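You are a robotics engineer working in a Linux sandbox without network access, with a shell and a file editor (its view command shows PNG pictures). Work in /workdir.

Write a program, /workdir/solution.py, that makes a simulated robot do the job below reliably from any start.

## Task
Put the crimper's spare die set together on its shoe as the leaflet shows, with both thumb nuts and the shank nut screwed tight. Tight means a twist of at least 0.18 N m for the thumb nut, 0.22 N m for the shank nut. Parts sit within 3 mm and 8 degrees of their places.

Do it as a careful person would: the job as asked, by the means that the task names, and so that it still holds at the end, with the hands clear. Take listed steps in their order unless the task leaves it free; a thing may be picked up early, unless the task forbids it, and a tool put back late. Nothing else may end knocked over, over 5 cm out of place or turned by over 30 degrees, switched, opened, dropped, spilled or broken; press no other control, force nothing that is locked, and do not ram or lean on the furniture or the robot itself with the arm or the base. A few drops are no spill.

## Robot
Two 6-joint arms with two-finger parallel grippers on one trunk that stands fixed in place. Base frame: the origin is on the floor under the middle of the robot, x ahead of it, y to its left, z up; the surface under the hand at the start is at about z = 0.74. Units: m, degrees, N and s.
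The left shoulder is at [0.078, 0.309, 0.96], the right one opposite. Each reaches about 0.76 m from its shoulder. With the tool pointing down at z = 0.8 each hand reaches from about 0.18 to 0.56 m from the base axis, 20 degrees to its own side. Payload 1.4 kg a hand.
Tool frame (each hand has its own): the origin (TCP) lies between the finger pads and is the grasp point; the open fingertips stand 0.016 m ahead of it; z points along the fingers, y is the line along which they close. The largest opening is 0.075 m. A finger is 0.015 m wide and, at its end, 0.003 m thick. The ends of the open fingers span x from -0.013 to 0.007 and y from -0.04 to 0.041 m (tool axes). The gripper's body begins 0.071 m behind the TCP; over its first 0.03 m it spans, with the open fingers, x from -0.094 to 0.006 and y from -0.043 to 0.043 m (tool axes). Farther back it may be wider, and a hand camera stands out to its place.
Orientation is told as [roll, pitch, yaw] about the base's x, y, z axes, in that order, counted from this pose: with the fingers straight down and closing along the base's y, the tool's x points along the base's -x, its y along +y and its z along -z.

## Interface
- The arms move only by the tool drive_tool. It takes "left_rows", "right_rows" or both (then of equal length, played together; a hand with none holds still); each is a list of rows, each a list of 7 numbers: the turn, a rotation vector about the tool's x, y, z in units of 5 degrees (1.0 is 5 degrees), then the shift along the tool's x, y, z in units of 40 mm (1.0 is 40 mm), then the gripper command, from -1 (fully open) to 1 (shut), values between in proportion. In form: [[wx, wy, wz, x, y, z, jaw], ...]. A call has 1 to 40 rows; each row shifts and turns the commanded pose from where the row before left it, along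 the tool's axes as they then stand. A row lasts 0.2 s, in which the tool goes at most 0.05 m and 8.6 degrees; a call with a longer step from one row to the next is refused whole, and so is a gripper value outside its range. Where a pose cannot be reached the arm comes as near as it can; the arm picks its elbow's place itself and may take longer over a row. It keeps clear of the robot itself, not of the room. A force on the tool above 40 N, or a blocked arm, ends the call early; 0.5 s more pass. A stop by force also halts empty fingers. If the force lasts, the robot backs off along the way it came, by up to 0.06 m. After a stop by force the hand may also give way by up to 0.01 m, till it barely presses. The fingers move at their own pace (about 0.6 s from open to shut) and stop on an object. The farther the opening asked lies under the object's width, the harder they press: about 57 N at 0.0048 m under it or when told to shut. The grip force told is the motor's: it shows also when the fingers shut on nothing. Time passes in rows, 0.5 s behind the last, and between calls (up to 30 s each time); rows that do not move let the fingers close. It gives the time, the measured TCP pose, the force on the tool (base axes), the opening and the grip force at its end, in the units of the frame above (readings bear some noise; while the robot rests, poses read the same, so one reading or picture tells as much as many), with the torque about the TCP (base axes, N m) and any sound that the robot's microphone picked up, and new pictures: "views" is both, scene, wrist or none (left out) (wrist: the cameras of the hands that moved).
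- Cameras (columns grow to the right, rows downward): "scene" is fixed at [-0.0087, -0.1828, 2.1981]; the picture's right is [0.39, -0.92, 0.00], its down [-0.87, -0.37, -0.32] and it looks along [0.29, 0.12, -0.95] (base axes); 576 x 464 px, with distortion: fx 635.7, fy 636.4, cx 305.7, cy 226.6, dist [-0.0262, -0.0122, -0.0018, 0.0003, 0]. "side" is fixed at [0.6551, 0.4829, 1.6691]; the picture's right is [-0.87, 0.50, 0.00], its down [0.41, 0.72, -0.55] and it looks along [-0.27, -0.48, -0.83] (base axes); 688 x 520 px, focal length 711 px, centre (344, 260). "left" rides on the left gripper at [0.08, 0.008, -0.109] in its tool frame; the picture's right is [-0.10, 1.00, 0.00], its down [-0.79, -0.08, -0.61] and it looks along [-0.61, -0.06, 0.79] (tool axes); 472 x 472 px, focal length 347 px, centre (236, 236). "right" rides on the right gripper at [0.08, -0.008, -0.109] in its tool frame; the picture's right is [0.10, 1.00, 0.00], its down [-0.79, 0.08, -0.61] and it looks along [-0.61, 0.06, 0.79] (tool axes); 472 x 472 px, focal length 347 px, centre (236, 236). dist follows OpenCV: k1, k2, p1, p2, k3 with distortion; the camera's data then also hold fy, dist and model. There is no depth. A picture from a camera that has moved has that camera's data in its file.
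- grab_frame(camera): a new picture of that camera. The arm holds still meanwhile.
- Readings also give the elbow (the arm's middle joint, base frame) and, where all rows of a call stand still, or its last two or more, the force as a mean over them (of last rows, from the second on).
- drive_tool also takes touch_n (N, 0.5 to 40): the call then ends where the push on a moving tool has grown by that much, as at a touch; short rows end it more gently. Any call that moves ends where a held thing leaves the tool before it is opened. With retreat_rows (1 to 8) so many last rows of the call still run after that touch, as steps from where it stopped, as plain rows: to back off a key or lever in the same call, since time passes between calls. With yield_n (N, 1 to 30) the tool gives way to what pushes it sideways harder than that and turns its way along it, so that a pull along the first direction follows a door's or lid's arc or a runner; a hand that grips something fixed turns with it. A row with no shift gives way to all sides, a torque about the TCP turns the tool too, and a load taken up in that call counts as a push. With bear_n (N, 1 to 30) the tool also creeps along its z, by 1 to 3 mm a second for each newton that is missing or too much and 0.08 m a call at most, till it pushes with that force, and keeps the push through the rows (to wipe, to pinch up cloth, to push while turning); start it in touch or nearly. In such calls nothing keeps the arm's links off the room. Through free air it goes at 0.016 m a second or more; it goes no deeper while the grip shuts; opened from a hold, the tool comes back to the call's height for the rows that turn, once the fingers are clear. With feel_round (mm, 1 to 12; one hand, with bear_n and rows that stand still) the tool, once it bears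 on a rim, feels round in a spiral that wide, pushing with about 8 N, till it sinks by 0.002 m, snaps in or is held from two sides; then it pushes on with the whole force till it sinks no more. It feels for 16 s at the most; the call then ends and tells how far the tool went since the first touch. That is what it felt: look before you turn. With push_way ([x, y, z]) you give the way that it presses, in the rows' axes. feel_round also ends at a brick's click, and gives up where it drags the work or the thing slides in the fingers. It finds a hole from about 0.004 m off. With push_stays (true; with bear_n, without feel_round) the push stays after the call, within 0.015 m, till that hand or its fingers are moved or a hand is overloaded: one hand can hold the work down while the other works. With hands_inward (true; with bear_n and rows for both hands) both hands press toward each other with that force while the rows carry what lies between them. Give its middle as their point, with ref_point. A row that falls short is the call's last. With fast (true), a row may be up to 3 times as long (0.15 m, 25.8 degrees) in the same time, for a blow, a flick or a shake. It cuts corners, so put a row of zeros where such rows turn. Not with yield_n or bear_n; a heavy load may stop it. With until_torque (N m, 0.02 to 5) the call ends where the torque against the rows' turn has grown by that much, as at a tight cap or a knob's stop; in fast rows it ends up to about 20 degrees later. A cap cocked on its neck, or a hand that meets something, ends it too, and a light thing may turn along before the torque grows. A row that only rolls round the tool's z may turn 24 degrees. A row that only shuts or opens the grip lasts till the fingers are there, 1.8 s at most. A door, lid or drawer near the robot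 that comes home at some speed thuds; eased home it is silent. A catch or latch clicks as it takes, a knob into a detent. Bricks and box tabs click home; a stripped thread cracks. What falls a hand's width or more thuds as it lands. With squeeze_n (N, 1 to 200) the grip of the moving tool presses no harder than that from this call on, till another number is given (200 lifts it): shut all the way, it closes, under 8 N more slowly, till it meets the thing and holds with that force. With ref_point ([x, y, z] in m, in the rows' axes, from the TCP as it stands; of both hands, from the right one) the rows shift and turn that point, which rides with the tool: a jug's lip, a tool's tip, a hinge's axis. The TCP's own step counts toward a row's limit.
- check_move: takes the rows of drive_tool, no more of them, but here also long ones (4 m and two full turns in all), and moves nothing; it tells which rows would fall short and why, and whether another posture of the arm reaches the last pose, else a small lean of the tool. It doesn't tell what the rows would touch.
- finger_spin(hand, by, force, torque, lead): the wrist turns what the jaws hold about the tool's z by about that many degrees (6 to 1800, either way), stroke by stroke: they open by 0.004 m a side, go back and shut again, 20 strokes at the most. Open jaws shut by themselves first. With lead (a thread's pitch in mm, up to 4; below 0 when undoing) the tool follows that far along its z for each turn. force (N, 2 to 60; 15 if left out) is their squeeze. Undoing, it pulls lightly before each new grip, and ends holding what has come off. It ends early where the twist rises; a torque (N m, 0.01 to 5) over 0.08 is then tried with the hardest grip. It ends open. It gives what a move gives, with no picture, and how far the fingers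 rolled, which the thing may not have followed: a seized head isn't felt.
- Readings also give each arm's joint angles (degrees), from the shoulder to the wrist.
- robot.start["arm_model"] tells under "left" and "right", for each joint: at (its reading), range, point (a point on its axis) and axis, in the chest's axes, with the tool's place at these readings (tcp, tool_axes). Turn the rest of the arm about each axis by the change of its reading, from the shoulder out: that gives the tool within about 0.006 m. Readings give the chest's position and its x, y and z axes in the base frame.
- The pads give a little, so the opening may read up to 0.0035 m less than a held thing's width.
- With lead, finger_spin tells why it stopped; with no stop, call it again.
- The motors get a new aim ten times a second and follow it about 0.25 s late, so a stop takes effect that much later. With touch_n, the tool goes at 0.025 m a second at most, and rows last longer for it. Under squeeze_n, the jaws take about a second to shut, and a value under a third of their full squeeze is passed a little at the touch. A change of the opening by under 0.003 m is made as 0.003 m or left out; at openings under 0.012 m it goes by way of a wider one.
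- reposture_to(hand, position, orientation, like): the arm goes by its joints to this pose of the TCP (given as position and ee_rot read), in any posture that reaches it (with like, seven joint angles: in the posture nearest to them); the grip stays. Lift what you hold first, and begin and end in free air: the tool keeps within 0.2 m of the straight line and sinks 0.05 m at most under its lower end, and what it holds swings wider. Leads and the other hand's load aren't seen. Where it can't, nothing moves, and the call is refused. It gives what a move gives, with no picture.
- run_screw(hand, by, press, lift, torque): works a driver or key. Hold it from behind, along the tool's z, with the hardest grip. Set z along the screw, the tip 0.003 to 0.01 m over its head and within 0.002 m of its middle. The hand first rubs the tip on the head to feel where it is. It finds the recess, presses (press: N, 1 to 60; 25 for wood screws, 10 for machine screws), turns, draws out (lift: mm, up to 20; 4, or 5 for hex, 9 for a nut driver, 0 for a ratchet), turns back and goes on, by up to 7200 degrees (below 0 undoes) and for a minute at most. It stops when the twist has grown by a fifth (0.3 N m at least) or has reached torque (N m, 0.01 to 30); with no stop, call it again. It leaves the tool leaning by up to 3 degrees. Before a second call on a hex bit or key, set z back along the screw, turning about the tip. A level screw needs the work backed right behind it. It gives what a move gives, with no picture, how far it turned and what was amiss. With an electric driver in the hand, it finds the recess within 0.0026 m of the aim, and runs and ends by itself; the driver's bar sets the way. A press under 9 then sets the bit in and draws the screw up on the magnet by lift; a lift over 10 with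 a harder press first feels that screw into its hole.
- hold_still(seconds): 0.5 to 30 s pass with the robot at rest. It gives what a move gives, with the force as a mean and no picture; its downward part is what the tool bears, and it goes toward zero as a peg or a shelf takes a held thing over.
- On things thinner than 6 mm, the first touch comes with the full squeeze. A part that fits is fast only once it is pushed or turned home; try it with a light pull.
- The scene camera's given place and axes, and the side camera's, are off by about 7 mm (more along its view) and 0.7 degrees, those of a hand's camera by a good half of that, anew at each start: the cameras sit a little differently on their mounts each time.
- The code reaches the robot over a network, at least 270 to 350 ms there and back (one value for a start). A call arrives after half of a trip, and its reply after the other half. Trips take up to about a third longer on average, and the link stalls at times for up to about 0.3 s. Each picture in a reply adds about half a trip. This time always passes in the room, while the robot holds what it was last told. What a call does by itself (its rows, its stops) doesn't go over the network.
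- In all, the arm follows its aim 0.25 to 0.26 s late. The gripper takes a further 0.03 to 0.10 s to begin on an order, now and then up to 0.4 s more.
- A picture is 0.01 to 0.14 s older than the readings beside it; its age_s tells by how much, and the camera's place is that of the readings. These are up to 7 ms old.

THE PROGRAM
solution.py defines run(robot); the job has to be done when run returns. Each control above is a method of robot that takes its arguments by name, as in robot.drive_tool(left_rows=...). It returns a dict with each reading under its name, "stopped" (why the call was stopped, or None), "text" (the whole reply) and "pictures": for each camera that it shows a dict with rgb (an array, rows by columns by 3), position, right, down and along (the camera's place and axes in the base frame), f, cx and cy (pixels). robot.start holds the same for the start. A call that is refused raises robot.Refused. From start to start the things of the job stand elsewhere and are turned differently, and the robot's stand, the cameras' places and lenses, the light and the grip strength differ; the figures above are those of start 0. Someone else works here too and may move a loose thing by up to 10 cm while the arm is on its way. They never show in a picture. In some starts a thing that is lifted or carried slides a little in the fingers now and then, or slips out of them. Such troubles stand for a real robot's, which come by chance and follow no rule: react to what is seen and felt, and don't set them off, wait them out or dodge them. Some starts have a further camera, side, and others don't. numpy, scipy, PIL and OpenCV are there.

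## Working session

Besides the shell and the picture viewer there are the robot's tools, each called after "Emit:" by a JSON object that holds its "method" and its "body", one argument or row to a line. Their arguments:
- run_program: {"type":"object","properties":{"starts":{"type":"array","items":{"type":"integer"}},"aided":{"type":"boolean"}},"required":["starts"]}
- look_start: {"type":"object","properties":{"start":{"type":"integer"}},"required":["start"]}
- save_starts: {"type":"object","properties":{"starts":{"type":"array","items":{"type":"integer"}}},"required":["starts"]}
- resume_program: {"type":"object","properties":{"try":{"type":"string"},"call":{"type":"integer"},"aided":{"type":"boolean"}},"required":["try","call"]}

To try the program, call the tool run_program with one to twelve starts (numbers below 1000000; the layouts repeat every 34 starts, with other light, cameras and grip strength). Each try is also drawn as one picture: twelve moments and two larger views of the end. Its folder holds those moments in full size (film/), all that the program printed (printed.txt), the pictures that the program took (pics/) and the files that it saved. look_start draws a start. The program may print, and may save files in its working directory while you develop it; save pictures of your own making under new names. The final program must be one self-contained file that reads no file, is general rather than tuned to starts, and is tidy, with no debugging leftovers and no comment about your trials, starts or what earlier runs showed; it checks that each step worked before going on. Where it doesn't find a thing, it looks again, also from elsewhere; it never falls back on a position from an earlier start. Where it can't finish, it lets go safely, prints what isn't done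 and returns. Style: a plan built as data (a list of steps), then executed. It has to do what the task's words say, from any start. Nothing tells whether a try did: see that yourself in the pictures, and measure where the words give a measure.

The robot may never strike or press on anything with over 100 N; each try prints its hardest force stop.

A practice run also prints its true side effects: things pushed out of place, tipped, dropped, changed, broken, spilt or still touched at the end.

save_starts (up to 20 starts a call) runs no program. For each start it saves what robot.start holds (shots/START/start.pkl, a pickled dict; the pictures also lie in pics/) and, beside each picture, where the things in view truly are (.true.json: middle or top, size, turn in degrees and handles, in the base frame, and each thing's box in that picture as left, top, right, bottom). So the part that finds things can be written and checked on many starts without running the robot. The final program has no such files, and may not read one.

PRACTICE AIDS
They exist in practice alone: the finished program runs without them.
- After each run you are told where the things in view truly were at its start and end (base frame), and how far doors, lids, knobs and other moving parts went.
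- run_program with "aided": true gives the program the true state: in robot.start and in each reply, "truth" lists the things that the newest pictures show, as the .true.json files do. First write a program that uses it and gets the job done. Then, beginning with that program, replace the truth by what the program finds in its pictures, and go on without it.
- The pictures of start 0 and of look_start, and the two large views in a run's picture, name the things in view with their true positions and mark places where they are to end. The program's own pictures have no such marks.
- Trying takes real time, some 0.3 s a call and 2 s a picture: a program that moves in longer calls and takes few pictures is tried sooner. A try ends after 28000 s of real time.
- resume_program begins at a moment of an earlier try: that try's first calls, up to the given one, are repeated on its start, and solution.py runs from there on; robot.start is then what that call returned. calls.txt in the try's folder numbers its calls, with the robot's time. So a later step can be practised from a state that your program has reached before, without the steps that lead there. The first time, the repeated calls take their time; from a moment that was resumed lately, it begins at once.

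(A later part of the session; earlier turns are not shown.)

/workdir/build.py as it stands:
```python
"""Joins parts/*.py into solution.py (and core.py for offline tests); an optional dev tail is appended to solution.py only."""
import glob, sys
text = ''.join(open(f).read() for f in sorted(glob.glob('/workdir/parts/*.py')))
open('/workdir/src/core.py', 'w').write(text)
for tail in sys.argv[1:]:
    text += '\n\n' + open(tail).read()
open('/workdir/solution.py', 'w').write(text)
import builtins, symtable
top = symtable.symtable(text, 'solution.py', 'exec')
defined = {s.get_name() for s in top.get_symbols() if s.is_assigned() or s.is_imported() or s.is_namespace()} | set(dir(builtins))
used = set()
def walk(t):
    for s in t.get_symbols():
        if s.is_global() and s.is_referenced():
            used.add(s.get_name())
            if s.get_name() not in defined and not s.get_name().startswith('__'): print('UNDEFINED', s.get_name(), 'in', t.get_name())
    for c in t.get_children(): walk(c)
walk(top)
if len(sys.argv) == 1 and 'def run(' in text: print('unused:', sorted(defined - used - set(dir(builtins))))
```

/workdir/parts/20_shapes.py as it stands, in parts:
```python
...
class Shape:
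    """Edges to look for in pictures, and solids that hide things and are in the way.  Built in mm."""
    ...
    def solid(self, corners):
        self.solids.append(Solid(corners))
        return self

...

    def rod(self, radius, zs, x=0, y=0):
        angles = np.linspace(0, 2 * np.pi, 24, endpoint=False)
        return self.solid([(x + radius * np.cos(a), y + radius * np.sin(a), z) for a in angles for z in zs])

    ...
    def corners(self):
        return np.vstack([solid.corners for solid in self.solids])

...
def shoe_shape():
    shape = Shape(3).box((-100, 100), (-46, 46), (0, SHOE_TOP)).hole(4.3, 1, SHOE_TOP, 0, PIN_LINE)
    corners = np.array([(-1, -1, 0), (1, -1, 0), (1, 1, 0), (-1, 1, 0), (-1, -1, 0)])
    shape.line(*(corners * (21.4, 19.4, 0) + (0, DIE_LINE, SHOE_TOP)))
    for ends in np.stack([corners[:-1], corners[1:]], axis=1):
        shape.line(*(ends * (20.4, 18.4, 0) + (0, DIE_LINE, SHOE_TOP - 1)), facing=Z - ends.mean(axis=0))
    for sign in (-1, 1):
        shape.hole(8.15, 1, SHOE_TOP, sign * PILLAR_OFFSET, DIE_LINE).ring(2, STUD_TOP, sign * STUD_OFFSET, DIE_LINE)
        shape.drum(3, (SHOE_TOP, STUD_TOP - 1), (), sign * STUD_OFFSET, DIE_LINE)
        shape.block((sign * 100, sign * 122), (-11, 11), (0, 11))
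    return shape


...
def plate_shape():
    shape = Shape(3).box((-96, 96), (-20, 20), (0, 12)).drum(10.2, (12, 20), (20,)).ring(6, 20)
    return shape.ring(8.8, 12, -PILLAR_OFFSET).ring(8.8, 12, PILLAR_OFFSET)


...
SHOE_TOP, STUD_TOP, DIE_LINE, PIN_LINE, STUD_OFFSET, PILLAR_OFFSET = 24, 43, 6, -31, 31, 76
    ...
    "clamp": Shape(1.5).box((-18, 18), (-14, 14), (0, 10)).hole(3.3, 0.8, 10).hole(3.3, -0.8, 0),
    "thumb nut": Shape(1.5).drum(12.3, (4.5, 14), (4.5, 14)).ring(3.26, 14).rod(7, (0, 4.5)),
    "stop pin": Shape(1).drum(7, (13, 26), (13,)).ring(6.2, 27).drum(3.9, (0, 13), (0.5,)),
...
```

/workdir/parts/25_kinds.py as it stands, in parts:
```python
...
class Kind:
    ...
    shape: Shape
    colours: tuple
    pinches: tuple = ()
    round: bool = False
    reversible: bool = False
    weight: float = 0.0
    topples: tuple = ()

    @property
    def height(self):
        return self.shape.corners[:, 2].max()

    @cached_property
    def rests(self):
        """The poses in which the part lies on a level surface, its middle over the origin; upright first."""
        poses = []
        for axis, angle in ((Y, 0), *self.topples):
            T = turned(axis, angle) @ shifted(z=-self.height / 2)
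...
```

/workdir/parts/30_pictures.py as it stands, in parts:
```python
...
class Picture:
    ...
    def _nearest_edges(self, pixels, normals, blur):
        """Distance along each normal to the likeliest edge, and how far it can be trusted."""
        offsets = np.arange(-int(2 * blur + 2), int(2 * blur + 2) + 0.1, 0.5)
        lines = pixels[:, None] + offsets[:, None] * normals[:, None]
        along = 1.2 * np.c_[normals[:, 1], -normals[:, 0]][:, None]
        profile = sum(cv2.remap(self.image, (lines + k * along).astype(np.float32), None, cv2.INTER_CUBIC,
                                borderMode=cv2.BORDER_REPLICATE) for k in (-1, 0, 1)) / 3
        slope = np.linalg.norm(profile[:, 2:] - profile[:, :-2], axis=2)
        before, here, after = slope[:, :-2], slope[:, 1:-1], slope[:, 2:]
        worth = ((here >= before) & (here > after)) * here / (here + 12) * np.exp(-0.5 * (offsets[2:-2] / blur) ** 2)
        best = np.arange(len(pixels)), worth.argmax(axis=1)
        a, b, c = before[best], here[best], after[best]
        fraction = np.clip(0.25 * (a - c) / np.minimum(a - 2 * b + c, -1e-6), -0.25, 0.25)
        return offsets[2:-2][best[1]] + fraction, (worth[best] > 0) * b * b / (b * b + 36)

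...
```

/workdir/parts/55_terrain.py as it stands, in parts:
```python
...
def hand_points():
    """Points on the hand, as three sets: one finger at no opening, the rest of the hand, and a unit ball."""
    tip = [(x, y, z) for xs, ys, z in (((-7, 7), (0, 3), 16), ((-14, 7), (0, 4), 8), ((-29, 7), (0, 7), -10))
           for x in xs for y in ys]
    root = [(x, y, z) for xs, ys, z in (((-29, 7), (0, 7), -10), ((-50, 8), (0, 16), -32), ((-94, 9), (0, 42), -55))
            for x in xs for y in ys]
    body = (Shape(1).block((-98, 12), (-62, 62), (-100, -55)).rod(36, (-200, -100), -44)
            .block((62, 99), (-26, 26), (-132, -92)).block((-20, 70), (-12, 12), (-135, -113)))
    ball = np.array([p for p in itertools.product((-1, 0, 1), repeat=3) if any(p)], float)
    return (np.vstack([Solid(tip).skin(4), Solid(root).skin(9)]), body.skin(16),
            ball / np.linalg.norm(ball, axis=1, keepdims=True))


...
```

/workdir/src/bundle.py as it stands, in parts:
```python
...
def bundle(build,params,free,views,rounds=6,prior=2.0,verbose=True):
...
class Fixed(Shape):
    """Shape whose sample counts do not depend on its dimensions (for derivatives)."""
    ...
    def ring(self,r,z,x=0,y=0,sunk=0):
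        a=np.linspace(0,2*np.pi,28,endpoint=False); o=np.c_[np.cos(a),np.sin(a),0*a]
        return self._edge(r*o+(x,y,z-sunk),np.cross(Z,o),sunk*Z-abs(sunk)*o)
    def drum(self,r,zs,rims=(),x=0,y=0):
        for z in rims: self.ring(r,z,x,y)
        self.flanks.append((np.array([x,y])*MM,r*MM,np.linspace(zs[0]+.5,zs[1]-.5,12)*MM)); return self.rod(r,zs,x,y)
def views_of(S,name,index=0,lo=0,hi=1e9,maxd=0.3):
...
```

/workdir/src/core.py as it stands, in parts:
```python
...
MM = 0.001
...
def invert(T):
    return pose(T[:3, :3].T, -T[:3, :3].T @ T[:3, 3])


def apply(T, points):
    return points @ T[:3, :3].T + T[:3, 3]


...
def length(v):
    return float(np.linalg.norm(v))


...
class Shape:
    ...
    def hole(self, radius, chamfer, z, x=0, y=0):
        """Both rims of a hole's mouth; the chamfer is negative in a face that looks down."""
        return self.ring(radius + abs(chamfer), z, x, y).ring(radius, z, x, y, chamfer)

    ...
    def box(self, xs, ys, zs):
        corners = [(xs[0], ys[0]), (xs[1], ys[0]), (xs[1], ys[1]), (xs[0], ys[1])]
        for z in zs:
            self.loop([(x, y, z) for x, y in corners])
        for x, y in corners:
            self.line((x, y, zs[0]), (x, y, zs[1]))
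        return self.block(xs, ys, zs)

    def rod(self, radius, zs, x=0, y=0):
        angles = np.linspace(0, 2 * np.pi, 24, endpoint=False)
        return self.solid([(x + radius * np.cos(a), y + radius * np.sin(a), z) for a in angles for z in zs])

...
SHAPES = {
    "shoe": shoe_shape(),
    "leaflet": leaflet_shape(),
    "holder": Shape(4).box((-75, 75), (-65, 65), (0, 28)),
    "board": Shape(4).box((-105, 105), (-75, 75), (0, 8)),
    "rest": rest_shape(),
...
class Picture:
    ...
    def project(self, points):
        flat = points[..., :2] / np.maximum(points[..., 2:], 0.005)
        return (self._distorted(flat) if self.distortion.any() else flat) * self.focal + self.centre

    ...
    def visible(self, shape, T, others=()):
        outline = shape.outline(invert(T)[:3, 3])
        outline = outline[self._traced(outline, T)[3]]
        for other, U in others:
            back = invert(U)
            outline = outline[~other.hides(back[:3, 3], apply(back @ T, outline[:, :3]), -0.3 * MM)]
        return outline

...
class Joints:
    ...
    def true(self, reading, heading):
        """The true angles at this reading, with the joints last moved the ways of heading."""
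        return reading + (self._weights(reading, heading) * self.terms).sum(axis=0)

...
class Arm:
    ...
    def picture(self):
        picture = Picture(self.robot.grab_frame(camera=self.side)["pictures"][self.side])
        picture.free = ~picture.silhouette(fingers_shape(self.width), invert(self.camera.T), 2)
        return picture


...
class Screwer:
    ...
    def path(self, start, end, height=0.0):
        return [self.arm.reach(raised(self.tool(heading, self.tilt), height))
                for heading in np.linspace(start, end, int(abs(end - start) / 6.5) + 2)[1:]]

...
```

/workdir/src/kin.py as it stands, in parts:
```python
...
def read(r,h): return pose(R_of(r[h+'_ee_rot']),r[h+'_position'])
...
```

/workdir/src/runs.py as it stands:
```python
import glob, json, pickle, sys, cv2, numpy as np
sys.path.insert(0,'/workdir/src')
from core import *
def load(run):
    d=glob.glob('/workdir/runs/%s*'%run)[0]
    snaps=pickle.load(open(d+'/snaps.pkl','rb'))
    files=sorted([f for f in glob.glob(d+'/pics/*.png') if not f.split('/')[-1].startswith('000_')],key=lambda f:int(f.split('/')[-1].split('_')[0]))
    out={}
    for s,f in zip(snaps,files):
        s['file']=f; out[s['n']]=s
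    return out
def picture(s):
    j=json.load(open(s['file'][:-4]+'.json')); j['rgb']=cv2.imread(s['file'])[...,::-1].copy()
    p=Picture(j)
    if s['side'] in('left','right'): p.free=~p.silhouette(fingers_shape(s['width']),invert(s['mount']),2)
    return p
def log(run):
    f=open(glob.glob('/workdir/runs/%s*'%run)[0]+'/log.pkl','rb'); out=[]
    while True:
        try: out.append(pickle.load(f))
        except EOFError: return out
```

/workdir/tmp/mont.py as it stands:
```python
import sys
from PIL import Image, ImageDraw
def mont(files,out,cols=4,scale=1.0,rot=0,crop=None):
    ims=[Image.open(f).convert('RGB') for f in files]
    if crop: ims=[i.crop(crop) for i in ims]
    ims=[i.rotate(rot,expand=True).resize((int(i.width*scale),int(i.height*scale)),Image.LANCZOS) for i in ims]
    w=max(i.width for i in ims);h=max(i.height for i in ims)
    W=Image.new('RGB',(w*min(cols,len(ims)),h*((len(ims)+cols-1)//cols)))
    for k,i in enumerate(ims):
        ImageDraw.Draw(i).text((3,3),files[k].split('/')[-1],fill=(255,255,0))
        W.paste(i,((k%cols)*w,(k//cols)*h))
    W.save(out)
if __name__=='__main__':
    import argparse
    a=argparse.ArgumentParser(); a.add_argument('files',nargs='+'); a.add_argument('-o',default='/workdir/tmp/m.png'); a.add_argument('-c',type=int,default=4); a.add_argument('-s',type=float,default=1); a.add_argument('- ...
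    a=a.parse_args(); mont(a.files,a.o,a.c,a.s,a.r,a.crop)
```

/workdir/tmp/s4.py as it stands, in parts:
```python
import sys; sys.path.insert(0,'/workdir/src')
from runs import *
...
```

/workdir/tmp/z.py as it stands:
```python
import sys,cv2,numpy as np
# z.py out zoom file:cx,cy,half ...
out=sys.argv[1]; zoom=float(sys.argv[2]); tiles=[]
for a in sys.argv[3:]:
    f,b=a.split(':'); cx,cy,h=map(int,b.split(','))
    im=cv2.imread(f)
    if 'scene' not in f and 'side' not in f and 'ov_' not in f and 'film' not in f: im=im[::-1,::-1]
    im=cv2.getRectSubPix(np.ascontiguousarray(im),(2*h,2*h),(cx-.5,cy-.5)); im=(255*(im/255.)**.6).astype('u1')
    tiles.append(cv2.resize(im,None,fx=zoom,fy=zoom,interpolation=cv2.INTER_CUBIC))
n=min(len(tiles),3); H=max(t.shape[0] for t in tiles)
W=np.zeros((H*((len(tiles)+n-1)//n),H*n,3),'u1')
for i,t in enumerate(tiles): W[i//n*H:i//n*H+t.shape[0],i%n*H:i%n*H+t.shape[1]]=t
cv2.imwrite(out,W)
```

```bash
cd /workdir && cat > tmp/crop.py <<'E'
import sys; sys.path.insert(0,'/workdir/src')
from core import *; import runs
# crop.py run out name:call ...   zoomed crops round a thing, raw and with outline
run=sys.argv[1]; S=runs.load(run); tiles=[]
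for a in sys.argv[3:]:
    name,n=a.rsplit(':',1); s=S[int(n)]; pic=runs.picture(s); back=invert(s['camera'])
    T=min((back@T for k,kn,T,m in s['things'] if k==name),key=lambda T:length(T[:3,3])); sh=SHAPES[name]
    px=pic.project(apply(T,sh.corners)); c=(px.min(0)+px.max(0))/2; h=int((px.max(0)-px.min(0)).max()/2+8); z=190/h
    M=np.array([[-z,0,190+z*c[0]],[0,-z,190+z*c[1]]]); im=cv2.warpAffine(pic.rgb,M,(380,380),flags=cv2.INTER_CUBIC); im=(255*(im/255.)**.6).astype('u1')
    for p in pic.project(apply(T,pic.visible(sh,T)[:,:3])): cv2.circle(im,tuple(np.round((M@np.r_[p,1])*8).astype(int)),7,(255,0,255),-1,16,3)
    cv2.putText(im,a,(3,14),0,.5,(255,255,0)); tiles.append(im)
while len(tiles)%4: tiles.append(tiles[0]*0)
cv2.imwrite(sys.argv[2],np.vstack([np.hstack(tiles[i:i+4]) for i in range(0,len(tiles),4)])[...,::-1])
E
python tmp/crop.py runs/017_start0 tmp/m.png "stop pin:34" "stop pin:79" "pillar:102" "pillar:113" "spring:156" "spring:191" "punch plate:227" "punch plate:248" "punch:256" "punch:265" "shank nut:282" "shank nut:290"
```

```text
Traceback (most recent call last):
  File "/workdir/tmp/crop.py", line 4, in <module>
    run=sys.argv[1]; S=runs.load(run); tiles=[]
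                       ~~~~~~~~~^^^^^
  File "/workdir/src/runs.py", line 5, in load
    d=glob.glob('/workdir/runs/%s*'%run)[0]
      ~~~~~~~~~~~~~~~~~~~~~~~~~~~~~~~~~~^^^
IndexError: list index out of range
```

View /workdir/tmp/m.png

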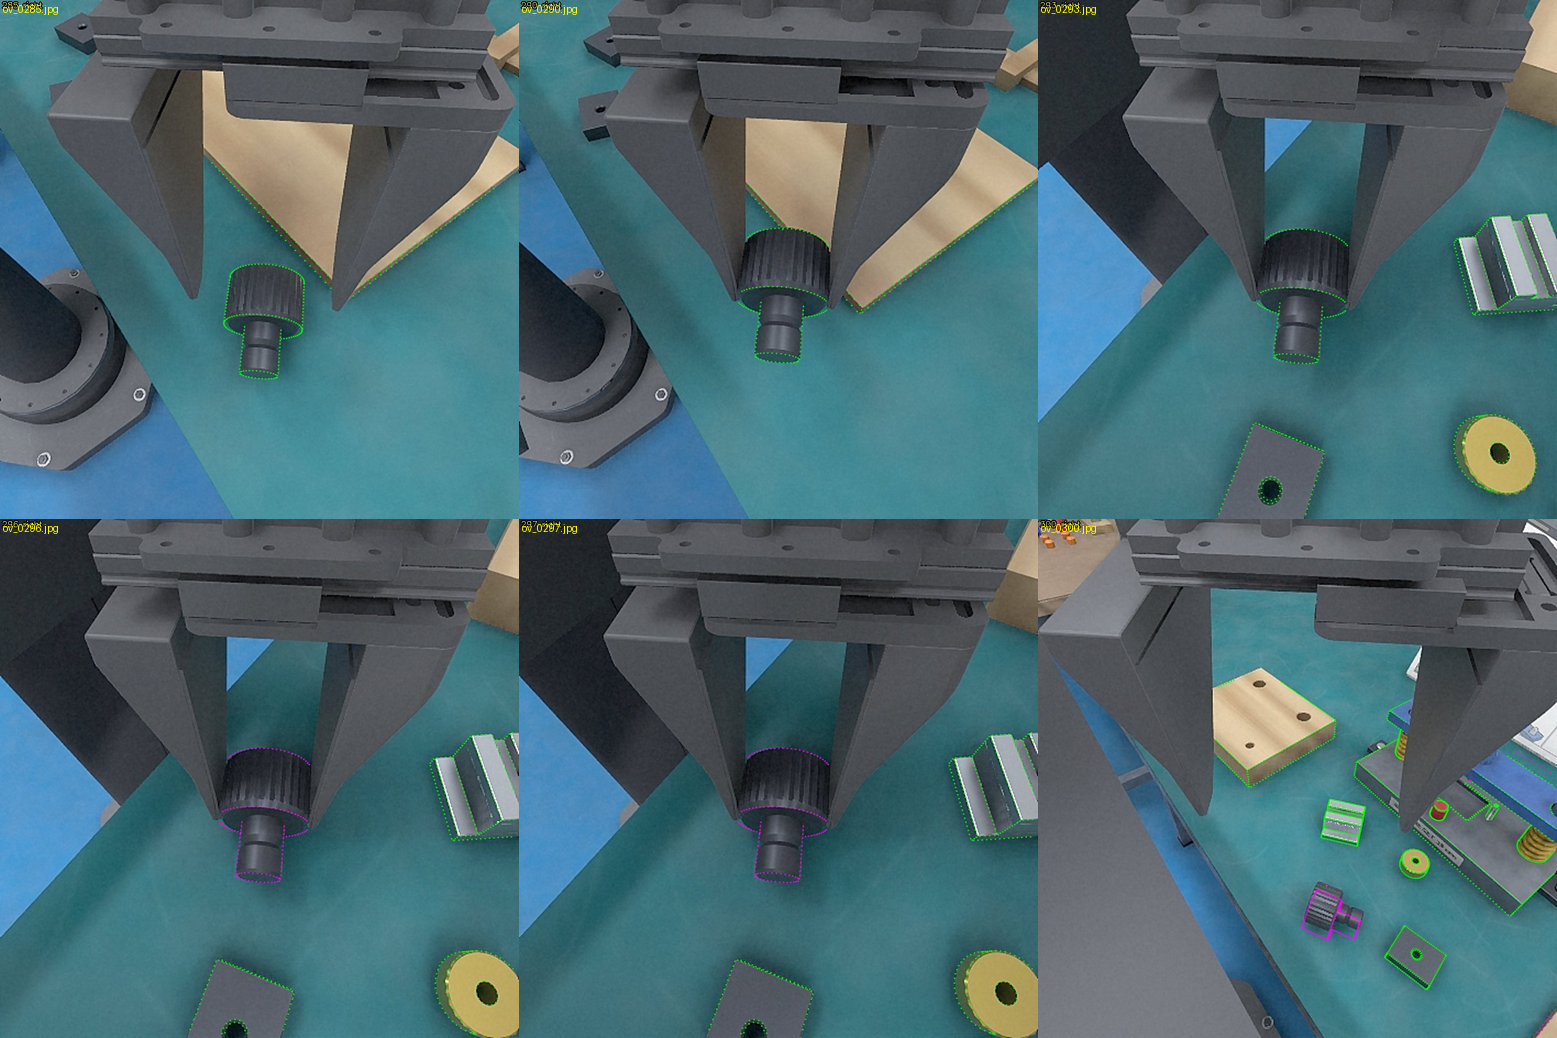

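```bash
cd /workdir && python tmp/crop.py 017 tmp/m.png "stop pin:34" "stop pin:79" "pillar:102" "pillar:113" "spring:156" "spring:191" "punch plate:227" "punch plate:248" "punch:256" "punch:265" "shank nut:282" "shank nut:290"
```

```text
(no output)
```

View /workdir/tmp/m.png

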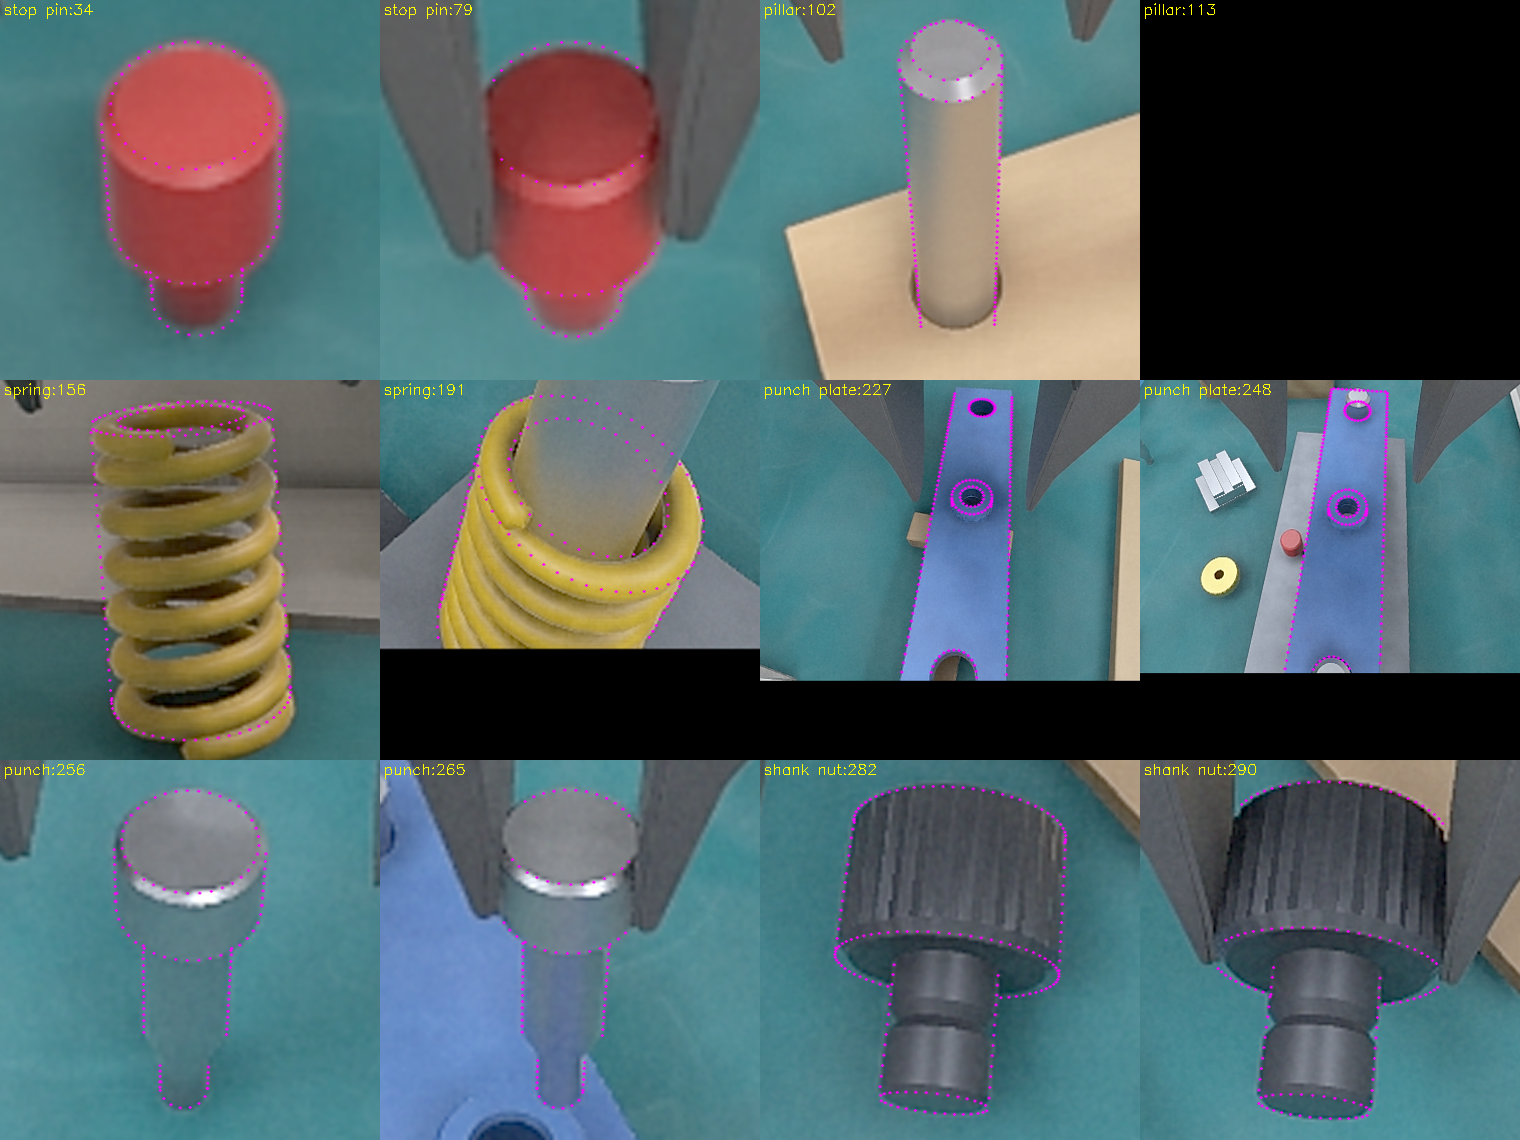

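```bash
cd /workdir && python - <<'E'
p='parts/30_pictures.py'
s=open(p).read()
s=s.replace('''        return offsets[2:-2][best[1]] + fraction, (worth[best] > 0) * b * b / (b * b + 36)''','''        grain = 8 + 0.2 * profile[:, 2:-2][best].mean(axis=1)
        return offsets[2:-2][best[1]] + fraction, (worth[best] > 0) * b * b / (b * b + grain)''')
open(p,'w').write(s)
E
python build.py; cat > tmp/b3.py <<'E'
import sys; sys.path.insert(0,'/workdir/src')
from bundle import *
S=load('017')
V=views_of(S,'shank nut',maxd=0.25)
def shank(R,z0,z1,r1,H,r,zs,rs,Hs,zg):
    s=Fixed(1.5).drum(R,(z0,z1),(z1,)).ring(r1,H).ring(15.8,0).drum(r,(H,zs),(zs,)).ring(rs,Hs).rod(15.5,(0,H)).rod(6.5,(H,Hs)); return s.ring(7.,zg)
P=dict(R=17,z0=1.5,z1=21.5,r1=15.6,H=23,r=8,zs=42,rs=7,Hs=43,zg=33)
bundle(shank,P,['R','z1','r1','H','r','zs','rs','Hs'],V,8,prior=.7)
V=views_of(S,'stop pin',maxd=0.2)
def pin(R,z0,z1,r1,H,r,zt,rt): return Fixed(1).drum(R,(z0,z1),(z0,z1)).ring(r1,H).rod(6,(z0,H)).drum(r,(zt,z0)).ring(rt,0)
bundle(pin,dict(R=7,z0=13,z1=26,r1=6.2,H=27,r=3.9,zt=1.2,rt=3),['R','z0','z1','r1','r','rt'],V,8,prior=.7)
V=views_of(S,'punch',maxd=0.2)
def punch(R,z0,z1,r1,H,r,rt,zt): return Fixed(1.2).drum(R,(z0,z1),(z0,z1)).ring(r1,H).rod(7,(z0,H)).drum(r,(14,z0)).drum(rt,(zt,10),(zt,))
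bundle(punch,dict(R=8,z0=37,z1=46,r1=7,H=47,r=5,rt=3,zt=.5),['R','z0','z1','r1','r','rt','zt'],V,8,prior=.7)
V=views_of(S,'punch plate',hi=250,maxd=0.22)
def plate(L,W,H,R,B,r,h,c,c2):
    return Fixed(3).box((-L,L),(-W,W),(0,H)).drum(R,(H,B),(B,)).hole(r,c2,B).hole(h,c,H,-76).hole(h,c,H,76)
bundle(plate,dict(L=96,W=20,H=12,R=10.2,B=20,r=5.3,h=8.3,c=.8,c2=.8),['L','W','H','R','B','r','h','c','c2'],V,8,prior=.7)
V=views_of(S,'spring',0,maxd=0.22)+views_of(S,'spring',1,maxd=0.22)
def spring(R,z0,z1,r,z2): return Fixed(1.5).drum(R,(z0,z1),(z0,z1)).ring(r,z2)
bundle(spring,dict(R=13,z0=2.5,z1=43,r=9.2,z2=43.5),['R','z0','r','z2'],V,8,prior=.7)
V=views_of(S,'pillar',0,maxd=0.25)+views_of(S,'pillar',1,maxd=0.25)
def pillar(R,z0,z1,r,H): return Fixed(2).drum(R,(z0,z1),(z0,z1)).ring(r,H).rod(5.8,(0,H))
bundle(pillar,dict(R=8,z0=2.5,z1=90.5,r=6,H=93),['R','z0','z1','r'],V,8,prior=.7)
S=load('016'); V=views_of(S,'thumb nut',0,maxd=0.2)
def nut(R,z0,z1,r1,H,r,c): return Fixed(1.5).drum(R,(z0,z1),(z0,)).ring(r1,H).hole(r,c,H).rod(7,(0,H))
bundle(nut,dict(R=12.3,z0=4.5,z1=13.3,r1=11.8,H=14,r=3.1,c=.3),['R','z0','r1','r','c'],V,8,prior=.7)
E
python tmp/b3.py; python tmp/crop.py 016 tmp/m.png "thumb nut:75" "thumb nut:78" "thumb nut:81" "thumb nut:92" 2>&1 | tail -1; ls runs/016_start0 | grep ov_ | tr '\n' ' '
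```

```text
UNDEFINED dev in work_in
UNDEFINED dev in place
UNDEFINED U6 in place
UNDEFINED dev in come_down
UNDEFINED dev in stroke
UNDEFINED dev in wring
UNDEFINED dev in tighten
support 0.759 7 R=16.91(0.06) z1=21.10(0.11) r1=14.97(0.08) H=23.05(0.10) r=7.86(0.04) zs=42.06(0.15) rs=6.94(0.09) Hs=43.08(0.15)
support 0.808 14 R=6.95(0.03) z0=12.73(0.11) z1=25.74(0.06) r1=6.08(0.03) r=3.98(0.06) rt=2.80(0.22)
support 0.877 5 R=7.94(0.06) z0=36.95(0.13) z1=46.15(0.08) r1=7.14(0.06) r=4.86(0.05) rt=2.77(0.04) zt=-0.04(0.32)
support 0.818 8 L=95.82(0.10) W=19.89(0.02) H=11.66(0.13) R=10.13(0.02) B=19.75(0.14) r=5.33(0.03) h=8.53(0.03) c=0.51(0.03) c2=0.87(0.03)
support 0.707 19 R=12.79(0.04) z0=1.83(0.13) r=9.05(0.04) z2=42.99(0.05)
support 0.873 30 R=7.99(0.02) z0=2.32(0.39) z1=90.46(0.03) r=5.99(0.02)
support 0.915 17 R=12.48(0.04) z0=5.54(0.10) r1=11.83(0.03) r=3.30(0.02) c=0.01(0.02)
KeyError: 81
ov_0005.jpg ov_0007.jpg ov_0010.jpg ov_0012.jpg ov_0014.jpg ov_0017.jpg ov_0020.jpg ov_0025.jpg ov_0028.jpg ov_0031.jpg ov_0033.jpg ov_0036.jpg ov_0038.jpg ov_0041.jpg ov_0044.jpg ov_0046.jpg ov_0049.jpg ov_0052.jpg ov_0057.jpg ov_0060.jpg ov_0063.jpg ov_0067.jpg ov_0070.jpg ov_0072.jpg ov_0075.jpg ov_0078.jpg ov_0083.jpg ov_0086.jpg ov_0089.jpg ov_0092.jpg ov_0095.jpg ov_0098.jpg ov_0113.jpg ov_0128.jpg ov_0145.jpg ov_0160.jpg ov_0176.jpg ov_0196.jpg 
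```

```bash
cd /workdir && python - <<'E'
p='parts/20_shapes.py'
s=open(p).read()
a=s.index('    def rod(self'); b=s.index('    @property\n    def corners')
s=s[:a]+'''    def round_solid(self, profile, x=0, y=0):
        angles = np.linspace(0, 2 * np.pi, 24, endpoint=False)
        return self.solid([(x + radius * np.cos(a), y + radius * np.sin(a), z) for a in angles for radius, z in profile])

    def lathe(self, *profile, x=0, y=0):
        """A convex round body, from corners (radius, z) that go from its foot up."""
        for radius, z in profile:
            self.ring(radius, z, x, y)
        for (radius, low), (other, high) in zip(profile, profile[1:]):
            if radius == other:
                heights = np.arange(low + 0.5, high, min(self.spacing, 2))
                self.flanks.append((np.array([x, y]) * MM, radius * MM, heights * MM))
        return self.round_solid(profile, x, y)

'''+s[b:]
s=s.replace('''        shape.hole(8.15, 1, SHOE_TOP, sign * PILLAR_OFFSET, DIE_LINE).ring(2, STUD_TOP, sign * STUD_OFFSET, DIE_LINE)
        shape.drum(3, (SHOE_TOP, STUD_TOP - 1), (), sign * STUD_OFFSET, DIE_LINE)
''','''        shape.hole(8.15, 1, SHOE_TOP, sign * PILLAR_OFFSET, DIE_LINE)
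        shape.lathe((3, SHOE_TOP), (3, STUD_TOP - 1), (2, STUD_TOP), x=sign * STUD_OFFSET, y=DIE_LINE)
''')
s=s.replace('''    shape = Shape(3).box((-96, 96), (-20, 20), (0, 12)).drum(10.2, (12, 20), (20,)).ring(6, 20)
    return shape.ring(8.8, 12, -PILLAR_OFFSET).ring(8.8, 12, PILLAR_OFFSET)''','''    shape = Shape(3).box((-96, 96), (-20, 20), (0, 12)).lathe((10.1, 12), (10.1, 20)).hole(5.3, 0.9, 20)
    return shape.hole(8.5, 0.5, 12, -PILLAR_OFFSET).hole(8.5, 0.5, 12, PILLAR_OFFSET)''')
a=s.index('    "thumb nut": Shape'); 
s=s[:a]+'''    "thumb nut": Shape(1.5).lathe((7.5, 0), (7.5, 5)).lathe((11.8, 4.8), (12.5, 5.5), (12.5, 13.3), (11.8, 14))
                           .ring(3.3, 0).ring(3.3, 14),
    "stop pin": Shape(1).lathe((2.8, 0), (4, 1.2), (4, 13)).lathe((7, 13), (7, 26), (6.1, 27)),
    "pillar": Shape(2).lathe((6, 0), (8, 2.5), (8, 90.5), (6, 93)),
    "spring": Shape(1.5).lathe((12.8, 2), (12.8, 43)).ring(9, 2).ring(9, 43).round_solid(((9, 0), (9, 1.5)))
                        .round_solid(((9, 43.5), (9, 45))),
    "punch plate": plate_shape(),
    "punch": Shape(1.2).lathe((2.8, 0), (2.8, 10)).lathe((2.8, 10), (4.9, 14), (4.9, 37))
                       .lathe((8, 37), (8, 46.2), (7.2, 47)),
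    "shank nut": Shape(1.5).lathe((15.8, 0), (17, 1.3), (17, 21), (15, 23)).lathe((7.9, 23), (7.9, 42), (7, 43))
                           .ring(12.8, 0),
}
'''
s=s.replace('''Shape(1.5).lathe((12.8, 2), (12.8, 43)).ring(9, 2).ring(9, 43).round_solid(((9, 0), (9, 1.5)))
                        .round_solid(((9, 43.5), (9, 45))),''','''Shape(1.5).lathe((12.8, 2), (12.8, 43)).ring(9, 2).ring(9, 43),''')
open(p,'w').write(s)
p='parts/55_terrain.py'
s=open(p).read()
s=s.replace(".rod(36, (-200, -100), -44)",".round_solid(((36, -200), (36, -100)), -44)")
open(p,'w').write(s)
p='parts/25_kinds.py'
s=open(p).read()
s=s.replace('''        return self.shape.corners[:, 2].max()''','''        return self.shape.corners[:, 2].max() + self.shape.corners[:, 2].min()''')
open(p,'w').write(s)
E
python build.py >/dev/null; python - <<'E'
import json,glob
for i in (0,1,2,3,5,8,13,21,29,33):
    for f in glob.glob(f'/workdir/shots/{i}/pics/*scene.true.json'):
        T=json.load(open(f))['things']; print(i,[(t['name'],t['centre'],t['size'],t['yaw']) for t in T if t['name'] not in ('die block','die clamp','guide pillar','die spring','strip stop pin','punch plate','curling punch','thumb nut','shank nut','die parts board','pin holder','plate rest')])
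E
python tmp/mont.py shots/{1,2,5,8,13,21}/pics/*scene.png -c 3 -s 0.9 -o tmp/m.png
```

```text
0 []
1 [('leaflet', [0.672, 0.098, 0.873], [0.42, 0.193, 0.265], -88.0)]
2 []
3 []
5 []
8 []
13 []
21 []
29 []
33 []
```

View /workdir/tmp/m.png

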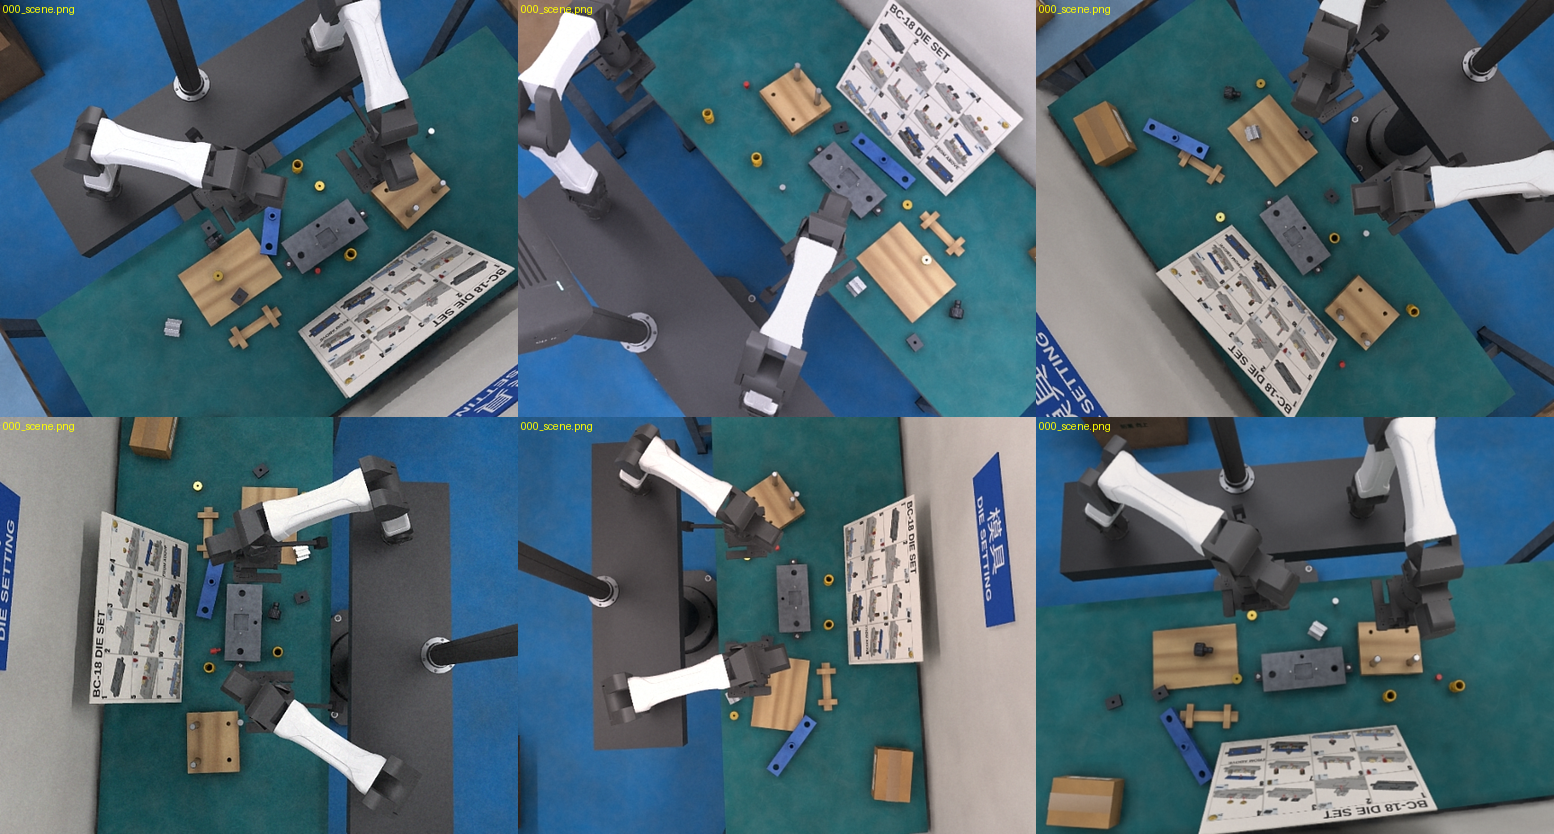

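```bash
cd /workdir && cat > tmp/col2.py <<'E'
import sys,pickle; sys.path.insert(0,'/workdir/src')
from core import *
out={}
for i in range(34):
    st=pickle.load(open(f'/workdir/shots/{i}/start.pkl','rb'))
    for cam,sh in st['pictures'].items():
        c=np.log(cv2.GaussianBlur(sh['rgb'].astype('f4'),(0,0),.8)+6); a=c[...,0]-c[...,1]; b=c[...,2]-c[...,1]; l=c.mean(2)
        m=(a<-.35)&(abs(b)<.3); n=(abs(a)<.2)&(abs(b)<.2)&(l>3.6)
        if m.sum()>3000: out.setdefault('hand' if cam in('left','right') else cam,[]).append([np.median(a[m]),np.median(b[m]),np.median(l[m]),np.median(a[n]),np.median(b[n]),np.percentile(a[m],97),np.percentile(b[m],2),np.percentile(b[m],98)])
np.set_printoptions(precision=2,suppress=True)
for k,v in out.items(): v=np.array(v); print(k,len(v),'mat a b l, neutral a b, a97 b2 b98\n',v.min(0),'\n',np.median(v,0),'\n',v.max(0))
E
python tmp/col2.py; python tmp/z.py tmp/m.png 4 shots/5/pics/000_scene.png:80,148,55 shots/13/pics/000_scene.png:416,396,55 shots/21/pics/000_scene.png:56,425,55; ls shots/*/pics | grep -c side.png
```

```text
scene 34 mat a b l, neutral a b, a97 b2 b98
 [-0.86 -0.    4.13 -0.04 -0.05 -0.59 -0.03  0.08] 
 [-0.76  0.05  4.33  0.02  0.   -0.51  0.02  0.14] 
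 [-0.65  0.13  4.54  0.1   0.09 -0.44  0.11  0.29]
hand 68 mat a b l, neutral a b, a97 b2 b98
 [-0.86 -0.02  4.06 -0.07 -0.05 -0.66 -0.03 -0.01] 
 [-0.79  0.06  4.38  0.01  0.02 -0.56  0.04  0.08] 
 [-0.72  0.14  4.77  0.08  0.11 -0.48  0.12  0.29]
side 34 mat a b l, neutral a b, a97 b2 b98
 [-0.86  0.    4.18 -0.05 -0.04 -0.58 -0.02  0.02] 
 [-0.78  0.06  4.32  0.02  0.01 -0.54  0.03  0.09] 
 [-0.71  0.14  4.5   0.07  0.11 -0.47  0.12  0.16]
34
```

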